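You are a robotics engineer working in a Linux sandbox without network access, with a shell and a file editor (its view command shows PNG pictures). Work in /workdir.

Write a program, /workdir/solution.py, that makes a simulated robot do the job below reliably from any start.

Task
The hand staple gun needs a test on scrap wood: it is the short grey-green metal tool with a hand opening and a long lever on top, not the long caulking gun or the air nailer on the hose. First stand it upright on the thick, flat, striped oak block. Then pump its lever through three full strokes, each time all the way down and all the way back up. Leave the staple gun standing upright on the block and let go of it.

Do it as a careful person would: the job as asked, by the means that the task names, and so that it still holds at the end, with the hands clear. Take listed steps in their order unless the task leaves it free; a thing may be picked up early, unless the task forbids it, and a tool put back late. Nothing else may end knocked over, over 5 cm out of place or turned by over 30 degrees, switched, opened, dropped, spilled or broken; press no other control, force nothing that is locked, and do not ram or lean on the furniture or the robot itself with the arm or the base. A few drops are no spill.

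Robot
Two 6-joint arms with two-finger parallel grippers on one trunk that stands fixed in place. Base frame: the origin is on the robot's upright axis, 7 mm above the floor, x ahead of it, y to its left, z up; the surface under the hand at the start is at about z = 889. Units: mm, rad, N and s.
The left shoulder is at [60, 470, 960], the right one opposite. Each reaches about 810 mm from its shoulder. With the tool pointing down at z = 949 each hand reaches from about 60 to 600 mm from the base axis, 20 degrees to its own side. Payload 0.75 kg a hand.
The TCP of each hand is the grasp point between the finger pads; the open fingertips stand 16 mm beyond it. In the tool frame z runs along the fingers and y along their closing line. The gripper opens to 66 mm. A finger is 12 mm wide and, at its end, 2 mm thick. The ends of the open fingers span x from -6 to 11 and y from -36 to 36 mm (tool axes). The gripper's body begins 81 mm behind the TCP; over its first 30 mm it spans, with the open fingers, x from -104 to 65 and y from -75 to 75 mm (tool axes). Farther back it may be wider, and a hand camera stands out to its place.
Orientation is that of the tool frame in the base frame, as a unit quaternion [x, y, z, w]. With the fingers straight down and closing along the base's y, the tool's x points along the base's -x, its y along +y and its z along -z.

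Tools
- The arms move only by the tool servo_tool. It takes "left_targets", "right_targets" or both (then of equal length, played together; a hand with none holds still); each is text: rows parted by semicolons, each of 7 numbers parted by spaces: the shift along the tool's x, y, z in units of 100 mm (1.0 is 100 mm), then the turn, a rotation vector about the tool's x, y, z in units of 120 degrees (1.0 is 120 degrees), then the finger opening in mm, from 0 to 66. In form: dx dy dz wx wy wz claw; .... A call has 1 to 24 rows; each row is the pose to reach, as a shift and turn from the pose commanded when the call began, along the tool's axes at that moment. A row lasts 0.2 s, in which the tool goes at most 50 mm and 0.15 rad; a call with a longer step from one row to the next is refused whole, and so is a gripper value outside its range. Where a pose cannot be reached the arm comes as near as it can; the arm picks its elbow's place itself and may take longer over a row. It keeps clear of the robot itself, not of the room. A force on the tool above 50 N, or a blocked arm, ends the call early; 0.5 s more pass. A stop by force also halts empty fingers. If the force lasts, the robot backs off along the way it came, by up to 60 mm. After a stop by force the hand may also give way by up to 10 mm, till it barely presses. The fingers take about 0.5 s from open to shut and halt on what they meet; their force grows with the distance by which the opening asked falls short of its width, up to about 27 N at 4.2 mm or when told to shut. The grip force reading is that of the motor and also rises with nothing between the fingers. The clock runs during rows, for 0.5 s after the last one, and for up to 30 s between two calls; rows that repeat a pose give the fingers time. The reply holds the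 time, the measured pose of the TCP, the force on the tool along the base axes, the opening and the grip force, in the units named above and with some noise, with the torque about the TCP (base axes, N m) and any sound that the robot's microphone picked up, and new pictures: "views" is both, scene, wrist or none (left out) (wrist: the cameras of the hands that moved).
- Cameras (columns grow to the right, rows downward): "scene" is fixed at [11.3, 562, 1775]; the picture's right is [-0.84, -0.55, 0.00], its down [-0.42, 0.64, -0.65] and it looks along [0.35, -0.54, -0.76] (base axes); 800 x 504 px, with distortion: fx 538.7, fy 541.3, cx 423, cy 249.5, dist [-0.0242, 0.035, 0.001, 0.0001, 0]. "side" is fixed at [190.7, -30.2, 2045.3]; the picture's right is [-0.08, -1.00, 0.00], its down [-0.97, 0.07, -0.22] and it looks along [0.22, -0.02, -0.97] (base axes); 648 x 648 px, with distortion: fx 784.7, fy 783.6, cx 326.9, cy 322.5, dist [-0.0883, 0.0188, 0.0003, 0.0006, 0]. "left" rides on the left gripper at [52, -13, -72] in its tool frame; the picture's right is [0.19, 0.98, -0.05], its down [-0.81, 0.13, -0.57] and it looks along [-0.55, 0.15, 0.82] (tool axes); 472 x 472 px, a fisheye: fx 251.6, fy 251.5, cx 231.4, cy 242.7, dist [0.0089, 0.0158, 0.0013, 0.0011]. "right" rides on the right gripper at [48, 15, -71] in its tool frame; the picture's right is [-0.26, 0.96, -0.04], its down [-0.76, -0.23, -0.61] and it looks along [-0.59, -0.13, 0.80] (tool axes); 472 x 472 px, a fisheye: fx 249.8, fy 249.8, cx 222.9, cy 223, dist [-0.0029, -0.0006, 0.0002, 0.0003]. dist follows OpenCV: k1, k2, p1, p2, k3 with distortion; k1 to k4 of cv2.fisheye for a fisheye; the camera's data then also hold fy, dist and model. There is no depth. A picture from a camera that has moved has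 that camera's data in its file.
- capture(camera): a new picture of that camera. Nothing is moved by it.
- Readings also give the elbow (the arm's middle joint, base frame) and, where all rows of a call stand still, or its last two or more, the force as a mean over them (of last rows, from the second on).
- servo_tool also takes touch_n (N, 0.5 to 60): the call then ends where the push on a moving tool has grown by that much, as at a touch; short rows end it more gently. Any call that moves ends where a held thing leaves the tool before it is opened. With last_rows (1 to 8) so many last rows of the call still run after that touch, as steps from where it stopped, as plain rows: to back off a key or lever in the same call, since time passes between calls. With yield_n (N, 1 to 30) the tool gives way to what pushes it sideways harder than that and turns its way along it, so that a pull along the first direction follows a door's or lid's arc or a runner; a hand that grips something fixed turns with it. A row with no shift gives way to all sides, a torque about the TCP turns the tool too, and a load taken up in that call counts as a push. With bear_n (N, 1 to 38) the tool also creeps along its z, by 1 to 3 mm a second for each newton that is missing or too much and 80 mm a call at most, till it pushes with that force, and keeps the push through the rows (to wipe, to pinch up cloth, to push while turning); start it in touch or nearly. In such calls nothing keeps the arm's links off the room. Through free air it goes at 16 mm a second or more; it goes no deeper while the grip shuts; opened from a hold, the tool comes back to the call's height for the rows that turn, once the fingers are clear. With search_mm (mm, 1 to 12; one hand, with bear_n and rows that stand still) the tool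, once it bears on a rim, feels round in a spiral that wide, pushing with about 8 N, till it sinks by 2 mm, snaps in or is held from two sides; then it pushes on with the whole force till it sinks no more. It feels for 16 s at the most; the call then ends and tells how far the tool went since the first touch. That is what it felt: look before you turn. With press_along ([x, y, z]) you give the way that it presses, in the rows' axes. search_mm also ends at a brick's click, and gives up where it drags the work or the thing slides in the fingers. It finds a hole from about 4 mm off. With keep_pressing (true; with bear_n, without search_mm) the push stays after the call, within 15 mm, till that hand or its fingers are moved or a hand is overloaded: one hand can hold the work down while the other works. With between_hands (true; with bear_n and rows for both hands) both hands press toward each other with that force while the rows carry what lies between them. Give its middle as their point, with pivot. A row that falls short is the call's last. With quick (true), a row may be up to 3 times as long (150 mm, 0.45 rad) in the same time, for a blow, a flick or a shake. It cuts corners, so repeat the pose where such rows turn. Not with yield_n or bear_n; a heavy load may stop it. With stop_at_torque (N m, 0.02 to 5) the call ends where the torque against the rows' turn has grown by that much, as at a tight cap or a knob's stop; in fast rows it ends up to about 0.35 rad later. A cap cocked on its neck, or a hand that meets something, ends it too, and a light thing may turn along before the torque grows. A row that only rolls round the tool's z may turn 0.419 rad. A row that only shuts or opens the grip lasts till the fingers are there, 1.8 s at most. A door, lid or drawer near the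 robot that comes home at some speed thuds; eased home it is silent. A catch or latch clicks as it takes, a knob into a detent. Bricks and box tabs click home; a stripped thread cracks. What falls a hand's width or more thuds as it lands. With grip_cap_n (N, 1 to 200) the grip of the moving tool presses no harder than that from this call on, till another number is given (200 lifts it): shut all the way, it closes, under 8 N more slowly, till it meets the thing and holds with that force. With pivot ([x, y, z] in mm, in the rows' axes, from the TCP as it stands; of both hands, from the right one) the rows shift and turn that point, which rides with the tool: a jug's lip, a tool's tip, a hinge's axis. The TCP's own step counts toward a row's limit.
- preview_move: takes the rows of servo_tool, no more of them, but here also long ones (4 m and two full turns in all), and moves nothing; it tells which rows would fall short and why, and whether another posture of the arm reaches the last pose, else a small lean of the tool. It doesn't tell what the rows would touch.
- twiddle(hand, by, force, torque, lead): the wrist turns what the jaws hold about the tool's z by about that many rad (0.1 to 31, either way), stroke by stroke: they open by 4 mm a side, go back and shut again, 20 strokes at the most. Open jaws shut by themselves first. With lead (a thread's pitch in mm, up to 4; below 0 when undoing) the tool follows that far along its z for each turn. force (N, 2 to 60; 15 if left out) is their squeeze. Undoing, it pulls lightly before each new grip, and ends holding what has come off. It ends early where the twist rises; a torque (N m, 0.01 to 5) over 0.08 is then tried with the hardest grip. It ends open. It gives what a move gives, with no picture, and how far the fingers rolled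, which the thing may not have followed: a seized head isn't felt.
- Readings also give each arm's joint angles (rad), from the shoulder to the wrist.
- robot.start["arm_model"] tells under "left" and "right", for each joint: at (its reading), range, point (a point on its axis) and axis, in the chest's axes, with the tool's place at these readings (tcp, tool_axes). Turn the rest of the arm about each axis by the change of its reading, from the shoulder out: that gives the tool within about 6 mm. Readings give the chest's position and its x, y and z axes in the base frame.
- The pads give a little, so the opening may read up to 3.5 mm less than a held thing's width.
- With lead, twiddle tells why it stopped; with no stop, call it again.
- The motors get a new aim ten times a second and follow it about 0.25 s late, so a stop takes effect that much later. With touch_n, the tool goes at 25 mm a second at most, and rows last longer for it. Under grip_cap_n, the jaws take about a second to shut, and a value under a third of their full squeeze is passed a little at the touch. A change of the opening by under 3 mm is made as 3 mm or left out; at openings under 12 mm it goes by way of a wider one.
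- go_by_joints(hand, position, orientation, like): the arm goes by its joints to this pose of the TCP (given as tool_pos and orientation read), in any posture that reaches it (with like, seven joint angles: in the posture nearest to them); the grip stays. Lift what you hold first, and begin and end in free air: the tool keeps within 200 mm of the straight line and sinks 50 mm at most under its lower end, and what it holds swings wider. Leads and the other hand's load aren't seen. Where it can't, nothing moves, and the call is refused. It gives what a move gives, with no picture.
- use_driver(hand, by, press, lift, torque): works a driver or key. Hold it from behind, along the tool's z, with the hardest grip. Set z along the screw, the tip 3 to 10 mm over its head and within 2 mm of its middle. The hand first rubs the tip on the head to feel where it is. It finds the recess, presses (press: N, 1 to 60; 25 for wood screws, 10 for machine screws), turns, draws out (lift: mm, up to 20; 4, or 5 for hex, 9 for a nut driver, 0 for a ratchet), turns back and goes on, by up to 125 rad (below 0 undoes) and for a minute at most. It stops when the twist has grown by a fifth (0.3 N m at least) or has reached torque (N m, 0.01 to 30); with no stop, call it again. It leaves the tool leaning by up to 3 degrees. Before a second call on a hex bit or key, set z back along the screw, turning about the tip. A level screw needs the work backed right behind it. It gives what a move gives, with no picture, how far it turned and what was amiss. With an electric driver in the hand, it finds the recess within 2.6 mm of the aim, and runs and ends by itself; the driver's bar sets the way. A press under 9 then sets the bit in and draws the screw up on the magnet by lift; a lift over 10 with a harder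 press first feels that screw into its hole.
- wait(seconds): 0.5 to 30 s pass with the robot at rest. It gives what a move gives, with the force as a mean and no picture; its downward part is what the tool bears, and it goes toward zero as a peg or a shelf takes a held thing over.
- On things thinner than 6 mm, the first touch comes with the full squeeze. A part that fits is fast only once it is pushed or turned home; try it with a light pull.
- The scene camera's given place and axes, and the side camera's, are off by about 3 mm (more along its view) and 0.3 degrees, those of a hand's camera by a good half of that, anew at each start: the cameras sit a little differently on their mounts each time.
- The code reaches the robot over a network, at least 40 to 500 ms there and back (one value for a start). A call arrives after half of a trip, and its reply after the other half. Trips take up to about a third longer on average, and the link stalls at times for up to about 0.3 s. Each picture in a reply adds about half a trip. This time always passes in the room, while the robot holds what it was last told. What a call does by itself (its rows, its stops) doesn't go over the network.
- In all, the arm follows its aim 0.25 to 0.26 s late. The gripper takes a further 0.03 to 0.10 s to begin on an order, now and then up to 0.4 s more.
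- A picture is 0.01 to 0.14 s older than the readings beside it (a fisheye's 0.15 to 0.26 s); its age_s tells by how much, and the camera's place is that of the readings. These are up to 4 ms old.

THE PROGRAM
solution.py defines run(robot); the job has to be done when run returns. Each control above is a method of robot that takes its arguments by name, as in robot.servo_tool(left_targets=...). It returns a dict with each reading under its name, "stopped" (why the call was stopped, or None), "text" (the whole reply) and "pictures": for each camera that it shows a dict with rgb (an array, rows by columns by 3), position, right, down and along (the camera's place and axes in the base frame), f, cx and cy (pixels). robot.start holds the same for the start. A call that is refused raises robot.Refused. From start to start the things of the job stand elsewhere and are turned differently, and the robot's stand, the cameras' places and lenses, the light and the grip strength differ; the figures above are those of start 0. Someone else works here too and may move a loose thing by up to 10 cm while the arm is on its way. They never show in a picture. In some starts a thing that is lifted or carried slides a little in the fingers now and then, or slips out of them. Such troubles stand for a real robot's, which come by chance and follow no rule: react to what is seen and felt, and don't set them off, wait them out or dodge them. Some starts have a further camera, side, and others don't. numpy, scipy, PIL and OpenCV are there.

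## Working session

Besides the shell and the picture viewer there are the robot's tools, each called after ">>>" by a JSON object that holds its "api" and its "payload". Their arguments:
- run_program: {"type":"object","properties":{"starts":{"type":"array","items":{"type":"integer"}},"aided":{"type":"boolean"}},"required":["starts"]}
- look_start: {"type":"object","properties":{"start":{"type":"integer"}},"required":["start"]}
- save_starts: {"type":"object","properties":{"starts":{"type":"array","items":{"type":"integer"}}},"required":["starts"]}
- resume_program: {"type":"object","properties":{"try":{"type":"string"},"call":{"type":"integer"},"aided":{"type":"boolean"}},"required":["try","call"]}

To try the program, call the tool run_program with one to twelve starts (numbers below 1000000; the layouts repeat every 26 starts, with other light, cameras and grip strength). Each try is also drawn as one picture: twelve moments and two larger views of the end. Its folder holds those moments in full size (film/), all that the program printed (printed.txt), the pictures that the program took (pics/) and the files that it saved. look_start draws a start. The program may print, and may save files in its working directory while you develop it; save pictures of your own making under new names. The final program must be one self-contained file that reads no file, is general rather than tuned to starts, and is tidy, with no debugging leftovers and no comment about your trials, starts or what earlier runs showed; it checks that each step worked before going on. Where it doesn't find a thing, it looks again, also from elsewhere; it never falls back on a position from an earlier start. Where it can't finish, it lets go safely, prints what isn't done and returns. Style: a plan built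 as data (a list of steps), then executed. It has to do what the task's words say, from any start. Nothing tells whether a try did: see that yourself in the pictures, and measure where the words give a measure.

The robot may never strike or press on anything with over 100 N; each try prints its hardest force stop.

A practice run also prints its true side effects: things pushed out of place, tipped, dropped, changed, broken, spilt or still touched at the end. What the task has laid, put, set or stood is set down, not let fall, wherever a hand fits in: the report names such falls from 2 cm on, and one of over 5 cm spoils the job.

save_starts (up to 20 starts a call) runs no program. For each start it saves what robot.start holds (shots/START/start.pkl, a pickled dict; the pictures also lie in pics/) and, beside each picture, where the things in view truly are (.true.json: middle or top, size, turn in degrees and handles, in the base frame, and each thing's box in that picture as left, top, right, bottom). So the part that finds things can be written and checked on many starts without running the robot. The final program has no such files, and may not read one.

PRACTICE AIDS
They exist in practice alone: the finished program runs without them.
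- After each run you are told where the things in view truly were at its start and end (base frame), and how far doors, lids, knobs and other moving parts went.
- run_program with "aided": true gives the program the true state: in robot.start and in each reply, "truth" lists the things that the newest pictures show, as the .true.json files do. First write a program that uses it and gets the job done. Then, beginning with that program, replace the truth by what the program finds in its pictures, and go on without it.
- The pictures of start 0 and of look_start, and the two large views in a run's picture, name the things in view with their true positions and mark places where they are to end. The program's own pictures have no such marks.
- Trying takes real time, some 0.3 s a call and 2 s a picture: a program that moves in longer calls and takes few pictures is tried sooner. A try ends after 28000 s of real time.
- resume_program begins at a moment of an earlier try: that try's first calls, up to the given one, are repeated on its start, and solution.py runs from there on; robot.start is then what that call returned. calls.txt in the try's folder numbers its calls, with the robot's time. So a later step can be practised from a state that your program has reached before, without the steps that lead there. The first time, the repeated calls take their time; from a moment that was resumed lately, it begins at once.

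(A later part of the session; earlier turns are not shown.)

```bash
cd /workdir && wc -l src/*.py && ls runs | tail -15 && cat lg.sh && cat exp/hooks.py
```

```text
  188 src/a_geom.py
  124 src/b_arm.py
  412 src/c_vision.py
  361 src/d_plan.py
  184 src/e_act.py
  360 src/f_job.py
 1629 total
019_start7
020_start7
021_start7
022_start118
022_start119
022_start120
022_start121
022_start122
022_start123
022_start124
022_start125
022_start126
022_start127
022_start128
022_start129
#!/bin/sh
# lg.sh RUN [from to]
sed -E 's/ +/ /g; s/\[ /[/g; s/ \]/]/g; s/\.([] ])/\1/g; s/ lev -?0\.0$//; s/ r-?0.0 p-?0.0//; s/ cpu [0-9]+//' /workdir/runs/$1/log.txt | awk -v a=${2:-0} -v b=${3:-99999} '($1+0>=a && $1+0<=b) || $1!~/^[0-9]+$/' | awk '{i=index($0,"| T"); if(i){t=substr($0,i); if(t==p) $0=substr($0,1,i-1); p=t}; print}'


# ---- development hooks
import pickle as _pk, time as _time, traceback as _tb
np.set_printoptions(suppress=True,precision=1,linewidth=250)
_run=run; _T={}; _N=[0]; _LOG=[]; _OUT=[None]
def _log(*a):
    print(_N[0],*a,file=_OUT[0],flush=True)
def _gname(g): return '%s%s x%d p%d%s'%(g.hand.side[0].upper(),'',g.pose[0,3],round(np.arcsin(g.pose[0,2])/DEG),'f' if g.pose[1,1]<0 else '')
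def _tr():
    g=_T.get('staple gun'); l=_T.get('staple gun lever',{})
    return '' if not g else '| T %s y%.1f t%s lev %s'%(np.array(g['centre']),g['yaw'],g.get('tilt',0),l.get('now'))
class _Rec:
    def __init__(s,r): s.r=r; s.start=r.start; s.Refused=r.Refused; s.note('start',{},r.start)
    def note(s,n,k,rep):
        for t in rep.get('truth',[]): _T[t['name']]=t
        _LOG.append((n,k,{**rep,'pictures':{c:{a:b for a,b in p.items() if a!='rgb'} for c,p in rep.get('pictures',{}).items()}}))
    def __getattr__(s,n):
        def f(**k):
            rep=getattr(s.r,n)(**k); _N[0]+=1; s.note(n,k,rep); return rep
        return f
def _wrap(cls,name,before=None,after=None):
    old=getattr(cls,name)
    def new(self,*a,**k):
        if before: before(self,*a,**k)
        try: r=old(self,*a,**k)
        except Setback as e:
            if not hasattr(e,'seen'): e.seen=1; _log('!! SETBACK in',name,str(e)[:130])
            raise
        finally:
            if after: after(self,*a,**k)
        return r
    new.__name__=name; setattr(cls,name,new)
_D=[1,1,1,DEG,DEG,DEG]
_G=[None]
def _bfollow(h,goals,*a,**k): _G[0]=np.array(goals).reshape(-1,4,4)[-1]
def _adrive(h,*a,**k):
    F=np.array(h.rig.reply[h.side+'_wrist_force']); o=unit((h.read[:3,3]-h.shoulder)*[1,1,0]); R=np.array([o,np.cross(UP,o),UP])
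    _log('    mv',h.side[0],'z%.1f'%h.actual[2,3],'' if _G[0] is None else 'e%d,%d,%d'%tuple((R@(h.actual[:3,3]-_G[0][:3,3])).round()),'d%d'%h.leverage(h.read),'L%d'%(h.command[2,3]-h.read[2,3]),'F%d,%d,%d'%tuple(R@F),'g%.0f'%h.gap,_tr()); _G[0]=None
def _alook(j,*a,**k):
    r=j.room
    if r is None: return
    V=list(j.rig.last_views.values()); g=r.gun; o=''
    if 'staple gun' in _T:
        t=_T['staple gun']; o='err %s %.1f'%(g.to_room([0,0,57.5])-t['centre'],wrapped(yaw_of(g.pose)-t['yaw']*DEG)/DEG)
    _log('  look',g.pose[:3,3],'y%.1f r%.1f p%.1f'%(yaw_of(g.pose)/DEG,g.pose[2,1]/DEG,-g.pose[2,0]/DEG),o,'sup',' '.join('%s%.2f/%d'%(v.name[:2],support([v],g,[r.block]),v.evidence(g,[r.block])[1]) for v in V),'blk %.2f lv%d'%(support(V,r.block,[g]),round(j.lever_angle()/DEG)),'skew',step_between(j.hand.read,j.hand.actual)/_D if j.hand else '',_tr())
_wrap(Hand,'drive',after=_adrive); _wrap(Hand,'follow',before=_bfollow); _wrap(Hand,'push',before=_bfollow)
_wrap(Job,'plan')
for _n in ('look','survey'): _wrap(Job,_n,after=_alook)
for _n in ('take','slide','lift_over','reach_lever','press_down','let_up','finish','let_go','lower','get_clear','set_down','bear_down','stand_up','search'):
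    if hasattr(Job,_n): _wrap(Job,_n,before=lambda j,*a,_n=_n,**k:_log('STEP',_n,*[_gname(x) if isinstance(x,Grasp) else np.r_[x[:3,3],yaw_of(x)/DEG] if isinstance(x,np.ndarray) and x.shape==(4,4) else '' for x in a],'cpu %.0f'%_time.process_time()))
def run(robot):
    _OUT[0]=_OUT[0] or open('log.txt','w')
    if 'left' not in robot.start['pictures']:
        for c in ('scene','side','left','right'):
            try: robot.start['pictures'].update(robot.capture(camera=c)['pictures'])
            except robot.Refused: pass
    try: _run(_Rec(robot))
    except Exception: _log(_tb.format_exc()); raise
    finally:
        print(' / '.join(l.strip().replace('!! SETBACK in ','').replace('did not get there: ','')
.replace('drive the ','').replace(' arm stopped in row','').replace(' hand): the force on the tool passed its limit at','').replace('the staple gun','gun')[:48] for l in open('log.txt') if '!!' in l)[:400])
        if type(robot).__name__!='Replay': _pk.dump(_LOG,open('rec.pkl','wb'))
```

```bash
cd /workdir && cat src/e_act.py src/f_job.py
```

```text
# ---------------------------------------------------------------- moving

# By how much the shoulder (for each metre of reach) and the elbow hang under their commands
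# while they yield and while they lift, with the hand empty and with the gun in it.
SAGS = {False: np.array([(0.5, 0.0), (4.8, 0.6)]) * DEG, True: np.array([(2.2, 0.0), (4.9, 1.1)]) * DEG}


class Stopped(Setback):
    """The robot ended a move early."""


def resumed(move):
    """Take a move up again a few times if it is stopped: the joints' friction alone can do that."""
    @wraps(move)
    def persisting(*arguments):
        for _ in range(3):
            with suppress(Stopped):
                return move(*arguments)
        return move(*arguments)
    return persisting


class Hand(Arm):
    """Moves one arm.  Goals are true poses: the arm's sag and the error of its readings are made up for."""

    def __init__(self, rig, side):
        super().__init__(rig.reply, side)
        self.rig, self.command, self.opening = rig, self.pose(rig.reply), OPEN
        self.skew = np.eye(4)           # the tool's true pose in the frame in which it is read
        self.grasp = None               # how the hand holds the gun

    @property
    def read(self):
        return self.pose(self.rig.reply)

    @property
    def actual(self):
        return self.read @ self.skew

    @property
    def gap(self):
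        return self.rig.reply[self.side + "_opening"]

    @property
    def force(self):
        return length(self.rig.reply[self.side + "_wrist_force"])

    @property
    def tip(self):
        return self.actual[:3, 3] + fingertip(self.actual)

    def lowest(self, poses):
        return place(poses, self.hull)[..., 2].min(-1)

    def wake(self):
        """Make a small move by the joints, so that the commanded pose is exactly known from here on."""
        goal = shift(z=10) @ self.command
        with suppress(Setback):
            reply = self.rig.call("go_by_joints", hand=self.side, position=goal[:3, 3].tolist(),
                                  orientation=Rotation.from_matrix(goal[:3, :3]).as_quat().tolist())
            self.command = self.read if reply["stopped"] else goal

    def drive(self, commands, pace):
        """Run through commanded poses at up to `pace` mm a row."""
        poses, previous = [], self.command
        for command in commands:
            step = step_between(previous, command)
            count = int(max(length(step[:3]) / pace, length(step[3:]) / min(pace / 130, 0.12))) + 1
            poses += [nudged(previous, step * (k + 1) / count) for k in range(count)]
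            previous = command
        poses = self.within_reach(np.array(poses), 5.0)[0]
        for part in np.array_split(poses, -(-len(poses) // 24)):
            steps = inverse(self.command) @ part
            rows = np.c_[steps[:, :3, 3] / 100, Rotation.from_matrix(steps[:, :3, :3]).as_rotvec() / (120 * DEG),
                         np.full(len(part), self.opening)]
            text = "; ".join(" ".join(f"{value:.6f}" for value in row) for row in rows)
            reply = self.rig.call("servo_tool", **{self.side + "_targets": text})
            if reply["stopped"] or "out of reach" in reply["text"]:
                self.command = self.read
                raise Stopped(f"the {self.side} arm did not get there: {reply['stopped'] or 'out of reach'}")
            self.command = part[-1]

    def push(self, goal):
        """A short move against something: the command keeps the lead that it has."""
        self.drive([nudged(goal @ inverse(self.skew), step_between(self.read, self.command))], 8)

    def follow(self, goals, pace=15, slack=2.5):
        """Go through the goals, but up to `slack` mm farther out if that spares the shoulder a lift."""
        yielding, lifting = SAGS[self.grasp is not None]
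        commands, previous, share = [], self.solve(self.read), None
        for goal in self.within_reach(np.array(goals) @ inverse(self.skew), 7.0)[0]:
            angles, kept = self.solve(goal), self.with_shoulder_at(goal, previous[1])
            resting = apart(kept, goal) < (slack if angles[1] < previous[1] else 1.0)
            if resting:
                angles = self.solve(kept)
            last_share, share = share, 1.0 * (angles < previous)[1:3]
            if resting:
                share[0] = 0.3 + 0.4 * share[1]
            sag = (yielding + share * (lifting - yielding)) * [length(goal[:2, 3] - self.shoulder[:2]) / 1000, 1]
            reversing = last_share is None or abs(share[0] - last_share[0]) > 0.5
            commands += [self.frames(stage - np.pad(sag, (1, 3)))[2] for stage in [previous] * bool(reversing) + [angles]]
            previous = angles
        self.drive(commands, pace)

    @resumed
    def settle(self, goal, tolerance):
        """Go to the goal and correct until the readings agree with it."""
        trim = np.zeros(3)
        for _ in range(4):
            self.follow([shift(*trim) @ goal])
            miss = goal[:3, 3] - self.actual[:3, 3]
            if length(miss) < tolerance:
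                return
            trim += np.clip(0.8 * miss, -6, 6)
        if length(miss) > tolerance + 4:
            raise Setback(f"the {self.side} hand is held up")

    @resumed
    def swing(self, goal):
        """Go through free air by the joints, no lower than the two ends of the way."""
        ends = self.within_reach(np.array([self.read, goal @ inverse(self.skew)]))[0]
        poses = self.frames(np.linspace(*self.solve(ends), int(apart(*ends) / 30) + 2))[2]
        dip = np.linspace(*self.lowest(ends), len(poses)) - self.lowest(poses)
        self.follow((shift(z=np.maximum(dip, 0)) @ poses @ self.skew)[1:], 40)

    def raised(self, pose, height):
        """The pose moved up until all of the hand is above that height."""
        for _ in range(3):
            pose = shift(z=max(height - self.lowest(self.within_reach(pose)[0]), 0)) @ pose
        return pose

    @resumed
    def rise(self, height):
        way = self.raised(self.actual, height)[2, 3] - self.actual[2, 3]
        if way > 3:
            self.follow(shift(z=np.linspace(0, way, int(way / 20) + 2)[1:]) @ self.actual, 20, 8)

    @resumed
    def set_fingers(self, opening):
        if opening != self.opening or not opening - 5 < self.gap < opening + 40:
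            self.opening = opening
            self.drive([self.command] * 3, 10)


class Rig:
    """The robot with its latest readings, its hands and its cameras."""

    def __init__(self, robot):
        self.robot, self.reply = robot, robot.start
        self.hands = {side: Hand(self, side) for side in SIDES}
        self.fixed_cameras = [name for name in robot.start["pictures"] if name not in SIDES]
        self.last_views = {}

    def call(self, control, **arguments):
        try:
            self.reply = getattr(self.robot, control)(**arguments)
        except self.robot.Refused as refusal:
            raise Setback(f"{control} was refused: {refusal}") from refusal
        return self.reply

    def views(self, cameras):
        """New pictures.  Each camera is expected to be off its given pose as it was the last time."""
        self.call("wait", seconds=0.5)
        views = []
        for name in cameras:
            parts = [part for hand in self.hands.values() for part in hand.visible_parts(self.reply, name)]
            view = View(name, self.robot.capture(camera=name)["pictures"][name], parts)
            if name in self.last_views:
                last = self.last_views[name]
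                travel = length(step_between(last.given, view.given) / np.repeat([300, 1], 3))
                view.pose = view.expected = view.given @ inverse(last.given) @ last.pose
                view.doubt *= 0.1 if travel < 0.003 else min(0.45 + travel, 1)
            views.append(view)
        return views

    def learn(self, views):
        """Keep the cameras' fitted poses; a hand is off its readings as its camera is."""
        for view in views:
            self.last_views[view.name] = view
            if view.on_hand:
                hand = self.hands[view.name]
                hand.skew = inverse(hand.read) @ view.pose @ inverse(view.given) @ hand.read


# ---------------------------------------------------------------- the job

STROKES = 3
ATTEMPTS = 6
# Where the hands look from: x, sideways distance, z, heading toward the middle, pitch.
OUTLOOKS = [(310, 390, 1300, 40 * DEG, 34 * DEG), (400, 260, 1330, 10 * DEG, 42 * DEG),
            (290, 520, 1300, 25 * DEG, 28 * DEG)]


def outlook(hand, number=0):
    x, y, z, heading, pitch = OUTLOOKS[number]
    sign = np.sign(hand.shoulder[1])
    return standing(x, sign * y, z, -sign * heading) @ turn("y", np.pi - pitch)


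def aside(hand):
    """A pose in which the hand hides nothing from the fixed cameras."""
    outward = standing(*hand.shoulder, np.sign(hand.shoulder[1]) * 35 * DEG)
    return outward @ shift(240, 0, 260) @ turn("y", 165 * DEG)


class Job:
    """The steps of the job.  Each raises Setback unless it has worked."""

    def __init__(self, robot):
        self.rig = Rig(robot)
        self.hands = list(self.rig.hands.values())
        self.room = None
        self.hand = None                # the one that is at work, away from its outlook
        self.press = None
        self.lever_was_down = False
        self.strokes = 0

    @property
    def holding(self):
        return bool(self.hand and self.hand.grasp)

    # ------------------------------------------------ looking

    def survey(self):
        """Find everything afresh, from one outlook after another."""
        for number in range(len(OUTLOOKS)):
            for hand in self.hands:
                hand.swing(aside(hand))
            views = self.rig.views(self.rig.fixed_cameras)
            for hand in self.hands:
                hand.swing(outlook(hand, number))
                hand.wake()
            views += self.rig.views(SIDES)
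            findings = (find_work(lead, views) for lead in views)
            for gun, block in [find_work_again(views, self.room.gun, self.room.block)] if self.room else findings:
                if min(support(views, gun, [block]), support(views, block, [gun])) > 0.6:
                    brink = self.room.brink if self.room else find_brink(views, gun, block)
                    self.room = Room(gun, block, find_clutter(views, gun, block, brink), brink)
                    self.rig.learn(views)
                    for hand in self.hands * (number > 0):
                        hand.swing(outlook(hand))
                    return
        raise Setback("the staple gun and the oak block were not both found")

    def fit(self, views, gun, block):
        """Fit cameras, gun and block, starting from these poses; return the two with their supports."""
        clutter = self.room.clutter
        if gun.loose:
            set_cameras(views, [block, *clutter], [gun])
            own = next(view for view in views if view.name == self.hand.side)
            correction = own.pose @ inverse(own.expected)
            gun, pivot = replace(gun, pose=correction @ gun.pose), (correction @ self.hand.actual)[:3, 3]
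            gun = gun.moved(best_step(views, [gun], [block], pivot, np.repeat([3, 4 * DEG], 3))[0], pivot)
        else:
            set_cameras(views, [gun, block, *clutter])
        gun, block = adjust(views, [gun, block], clutter)
        return gun, block, [support(views, gun, [block]), support(views, block, [gun])]

    def look(self):
        """Bring the room and the hands' errors up to date."""
        room, views = self.room, self.rig.views([*self.rig.fixed_cameras, *SIDES])
        gun, block = replace(room.gun, loose=False), room.block
        if self.holding:
            gun = replace(gun, pose=self.hand.actual @ inverse(self.hand.grasp.pose), loose=True)
        guesses, fitted = [(gun, block)], self.fit(views, gun, block)
        if fitted[2][0] < 0.7 and not gun.loose:
            set_cameras(views, [block, *room.clutter])
            guesses.append((find(views, gun, around(gun), 45, FULL_TURN, [block])[0], block))
        if fitted[2][1] < 0.75:
            set_cameras(views, [])
            guesses.append((gun, find(views, block, around(block), 45, HALF_TURN, [gun])[0]))
        if len(guesses) > 1:
            fitted = self.fit(views, *max(guesses, key=lambda guess: sum(self.fit(views, *guess)[2])))
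        if min(fitted[2]) < 0.45:
            raise Setback("the staple gun or the block is not where it was")
        room.gun, room.block = fitted[:2]
        self.rig.learn(views)

    def lever_angle(self):
        return lever_angle(list(self.rig.last_views.values()), self.room.gun)

    def check_grip(self):
        if not 15 < self.hand.gap < 40:
            self.hand.grasp = None
            raise Setback("the staple gun is not in the hand")

    def see_grasp(self):
        """Find how the gun sits in the hand; return by how much it hangs lower than it did."""
        hand = self.hand
        self.check_grip()
        self.look()
        before, hand.grasp = hand.grasp, replace(hand.grasp, pose=inverse(self.room.gun.pose) @ hand.actual)
        return -place(before.pose @ inverse(hand.grasp.pose), FOOTPRINT * self.room.size)[:, 2].min()

    def see_stance(self):
        """The held gun rests on something, which settles its height and all but a large pitch."""
        room, hand = self.room, self.hand
        self.see_grasp()
        pitch = np.clip(-room.gun.pose[2, 0], -4 * DEG, 4 * DEG)
        gun = room.gun.moved(np.r_[0, 0, 0, -pitch * room.gun.pose[:3, 1]], hand.actual[:3, 3])
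        error = room.stance()[2, 3] - gun.to_room(FOOTPRINT)[:, 2].min()
        if abs(error) > 16:
            raise Setback("the staple gun does not rest where it should")
        room.gun = replace(gun, pose=shift(z=error) @ gun.pose)
        hand.grasp = replace(hand.grasp, pose=inverse(room.gun.pose) @ hand.actual)
        return room.stance()

    # ------------------------------------------------ moving the gun

    @property
    def safe_height(self):
        return self.room.stance()[2, 3] + GUN_TOP * self.room.size + 30

    def come_above(self, hand, pose):
        if self.hand is not hand:
            self.withdraw()
        self.hand = hand
        hand.rise(self.safe_height)
        hand.set_fingers(OPEN)
        hand.swing(hand.raised(pose, self.safe_height))

    def withdraw(self):
        if self.hand:
            self.hand.rise(self.safe_height)
            self.hand.set_fingers(OPEN)
            self.hand.swing(outlook(self.hand))
            self.hand = None

    def take(self, grasp, planned):
        hand, room = grasp.hand, self.room
        self.come_above(hand, room.gun.pose @ grasp.pose)
        for height, tolerance in ((40, 7), (0, 3.5)):
            self.look()
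            if apart(planned, room.gun.pose) > 25:
                raise Setback("the staple gun is not where it was planned for")
            hand.settle(shift(z=height) @ room.gun.pose @ grasp.pose, tolerance)
        hand.set_fingers(0)
        hand.grasp = replace(grasp, pose=inverse(room.gun.pose) @ hand.actual)
        self.check_grip()

    def slide(self, goal):
        """Slide the held gun over its ground until it is seen to stand at the goal."""
        hand, room = self.hand, self.room
        for tries in range(8):
            stance = self.see_stance()
            cost, tools = slide_route(room, hand.grasp, stance, goal)
            miss = step_between(hand.actual, tools[-1])
            if length(miss[:3]) < 7 + 2 * tries and length(miss[3:] * [1, 1, 0.7]) < (3.5 + tries / 2) * DEG:
                return
            if cost > 30:
                raise Setback("there is no clear way for the staple gun")
            tools = tools[:20]
            with suppress(Stopped):
                for leg in np.array_split(shift(z=2) @ tools[1:], len(tools) // 6 + 1):
                    hand.follow(leg, 7)
                    self.check_grip()
                self.lower(tools[-1])
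        raise Setback("the staple gun could not be slid to its place")

    def lift_over(self, goal):
        """Lift the held gun just clear of the block, carry it across and set it down."""
        hand, room = self.hand, self.room
        cost, tools = lift_route(room, hand.grasp, room.stance(), goal)
        if cost > 30:
            raise Setback("there is no clear way onto the block")
        high = tools[tools[:, 2, 3] > tools[:, 2, 3].max() - 1]
        skew, block, droop, trim = hand.skew, room.block.pose, 0, 0
        for leg in [high[:1], *np.array_split(high, len(high) // 8 + 1)]:
            for _ in range(4):
                hand.follow(shift(z=droop + trim) @ leg, 10, np.inf)
                short, leg = leg[-1, 2, 3] + droop - hand.actual[2, 3], leg[-1:]
                if short < 5:
                    break
                trim += min(short, 8)
            droop, hand.skew = droop + self.see_grasp(), skew
            if short > 10 or droop > 30 or apart(block, room.block.pose) > 15:
                raise Setback("the staple gun does not get clear over the block")
        self.lower(tools[-1])

    @resumed
    def lower(self, tool):
        """Lower the held gun toward that pose of the tool until the ground bears it."""
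        hand = self.hand
        above = hand.actual[2, 3] - tool[2, 3]
        while above > -28 and hand.actual[2, 3] - tool[2, 3] - above < (6 if above < 0 else 12):
            above -= np.clip(above / 2, 6, 10)
            hand.follow([shift(z=above) @ tool], 6, np.inf)

    def set_down(self):
        """Set the held gun down at the nearest place where it stands safely."""
        room, hand = self.room, self.hand
        self.check_grip()
        room.gun = replace(room.gun, pose=hand.actual @ inverse(hand.grasp.pose))
        ways = shift(*square(120, 8).reshape(-1, 2).T)
        poses, tools = ways @ room.gun.pose, ways @ hand.actual
        costs = (length(ways[:, :2, 3]) / 20 + lacking(room.off_block_edge(poses), 8, 2) + hand.strain(tools) / DEG
                 + lacking(room.brink_margin(poses), 40, 5)
                 + lacking(room.clearance(poses, GUN_HULL * room.size), 10, 4)
                 + 100 * (room.middle_margin(poses) > 0) * (poses[:, 2, 3] < room.block_top - 8))
        best = np.argmin(costs)
        if length(ways[best, :2, 3]) > 0:
            hand.follow([tools[best]], 7, np.inf)
        room.gun = replace(room.gun, pose=poses[best])
        self.lower(shift(z=room.stance()[2, 3] - poses[best, 2, 3]) @ tools[best])

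    def let_go(self):
        """Open the hand and raise it, with the gun midway between the fingers so that none catches."""
        room, hand = self.room, self.hand
        hand.grasp = None
        hand.set_fingers(OPEN)
        room.gun = replace(room.gun, pose=room.stance())
        with suppress(Setback):
            self.look()
        aside_by = place(inverse(room.gun.pose), hand.actual[:3, 3])[1]
        if 7 < abs(aside_by) < 30:
            hand.settle(shift(*-aside_by * room.gun.pose[:3, 1]) @ hand.actual, 6)
        hand.rise(self.safe_height)

    # ------------------------------------------------ pumping the lever

    def check_placed(self):
        if not self.room.gun_is_placed():
            raise Setback("the staple gun does not stand well on the block")

    def reach_lever(self):
        room = self.room
        self.press = best_press(room, self.hands)
        if self.press is None:
            raise Setback("the lever cannot be reached")
        self.come_above(self.press.hand, self.press.pose(room.gun.pose, room.size))
        self.look()
        self.hand.set_fingers(0)
        self.hand.settle(shift(z=22) @ self.press.pose(room.gun.pose, room.size), 6)
        self.look()

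    def press_down(self):
        """Press the lever until it is felt and seen to be at its stop."""
        room = self.room
        self.check_placed()
        self.hand.settle(shift(z=7) @ self.press.pose(room.gun.pose, room.size), 3.5)
        room.gun = replace(room.gun, shape=gun_shape(LEVER_TRAVEL))
        for _ in range(4):
            try:
                self.bear_down()
            except Stopped:
                if self.lever_was_down:
                    break
                continue
            self.look()
            if self.lever_angle() > LEVER_TRAVEL - 3 * DEG:
                self.lever_was_down = True
                break
        if not self.lever_was_down:
            raise Setback("the lever did not go all the way down")

    def bear_down(self):
        """Push along the lever's arc, and near its end straight down, until it yields no more."""
        room, hand = self.room, self.hand
        arc = np.array([press_point(room.gun.pose, room.size, angle) for angle in np.linspace(LEVER_TRAVEL, 0, 9)])
        tool, idle = self.press.pose(room.gun.pose, room.size), 0
        while idle < np.clip((47 - hand.force) / 2.5, 1, 5):
            tip = hand.tip
            to_go = tip[2] - arc[0, 2]
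            if to_go < -14 or hand.read[2, 3] - hand.command[2, 3] > 100:
                raise Setback("the fingers are not on the lever")
            if to_go > 11:
                astray = [np.interp(tip[2] - 4, arc[:, 2], values) for values in arc.T[:2]] - tip[:2]
                hand.push(with_tip_at(tool, tip + [*0.8 * astray, -10 if hand.force < 33 else -5]))
            else:
                hand.drive([shift(z=-3) @ hand.command], 8)
                idle = idle + 1 if tip[2] - hand.tip[2] < 0.4 else 0
                self.lever_was_down |= bool(idle and hand.force > 38 and abs(to_go) < 7)

    @resumed
    def let_up(self):
        """Let the lever come back up along its arc and see that it has."""
        room, hand = self.room, self.hand
        room.gun = replace(room.gun, shape=gun_shape())
        arc = [self.press.pose(room.gun.pose, room.size, angle) for angle in np.linspace(LEVER_TRAVEL, 0, 7)]
        ahead = [hand.actual] + [pose for pose in arc if pose[2, 3] > hand.actual[2, 3] + 4]
        leads = np.linspace(0.7 * step_between(hand.read, hand.command), 0, len(ahead))
        hand.drive([nudged(pose @ inverse(hand.skew), lead) for pose, lead in zip(ahead, leads)], 9)
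        hand.settle(shift(z=24) @ arc[-1], 10)
        self.look()
        if self.lever_angle() > 3 * DEG:
            raise Setback("the lever did not come back up")
        self.count_stroke()

    def count_stroke(self):
        self.strokes += self.lever_was_down
        self.lever_was_down = False

    def finish(self):
        self.withdraw()
        self.look()
        self.check_placed()

    def get_clear(self):
        """Whatever was going on, leave the gun standing and take the hand away."""
        if self.holding:
            with suppress(Setback):
                self.set_down()
                self.slide(self.room.stance())
            self.let_go()
        self.withdraw()
        self.count_stroke()

    # ------------------------------------------------ the plan

    def plan(self):
        """What is left to do, as a list of steps with their arguments."""
        room, steps = self.room, []
        if not (room.gun_is_placed() and (self.strokes == STROKES or best_press(room, self.hands))):
            for grasp, stops in Planner(room, self.hands).moves():
                steps.append((self.take, grasp, stops[0]))
                for last, stop in zip(stops, stops[1:]):
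                    if room.ground(stop) != room.ground(last):
                        steps.append((self.lift_over, stop))
                    steps.append((self.slide, stop))
                steps += [(self.let_go,), (self.look,)]
        if self.strokes < STROKES:
            steps += [(self.check_placed,), (self.reach_lever,)]
            steps += [(self.press_down,), (self.let_up,)] * (STROKES - self.strokes)
        return steps + [(self.finish,)]


def run(robot):
    job = Job(robot)
    for _ in range(ATTEMPTS):
        try:
            job.get_clear()
            job.survey()
            for step, *arguments in job.plan():
                step(*arguments)
            return
        except Setback as setback:
            reason = setback
    with suppress(Setback):
        job.get_clear()
    placed = job.room and job.room.gun_is_placed()
    print(f"Not done: {reason}. The staple gun was {'last' if placed else 'not'} seen standing on the block; "
          f"{job.strokes} of {STROKES} strokes were made.")
```

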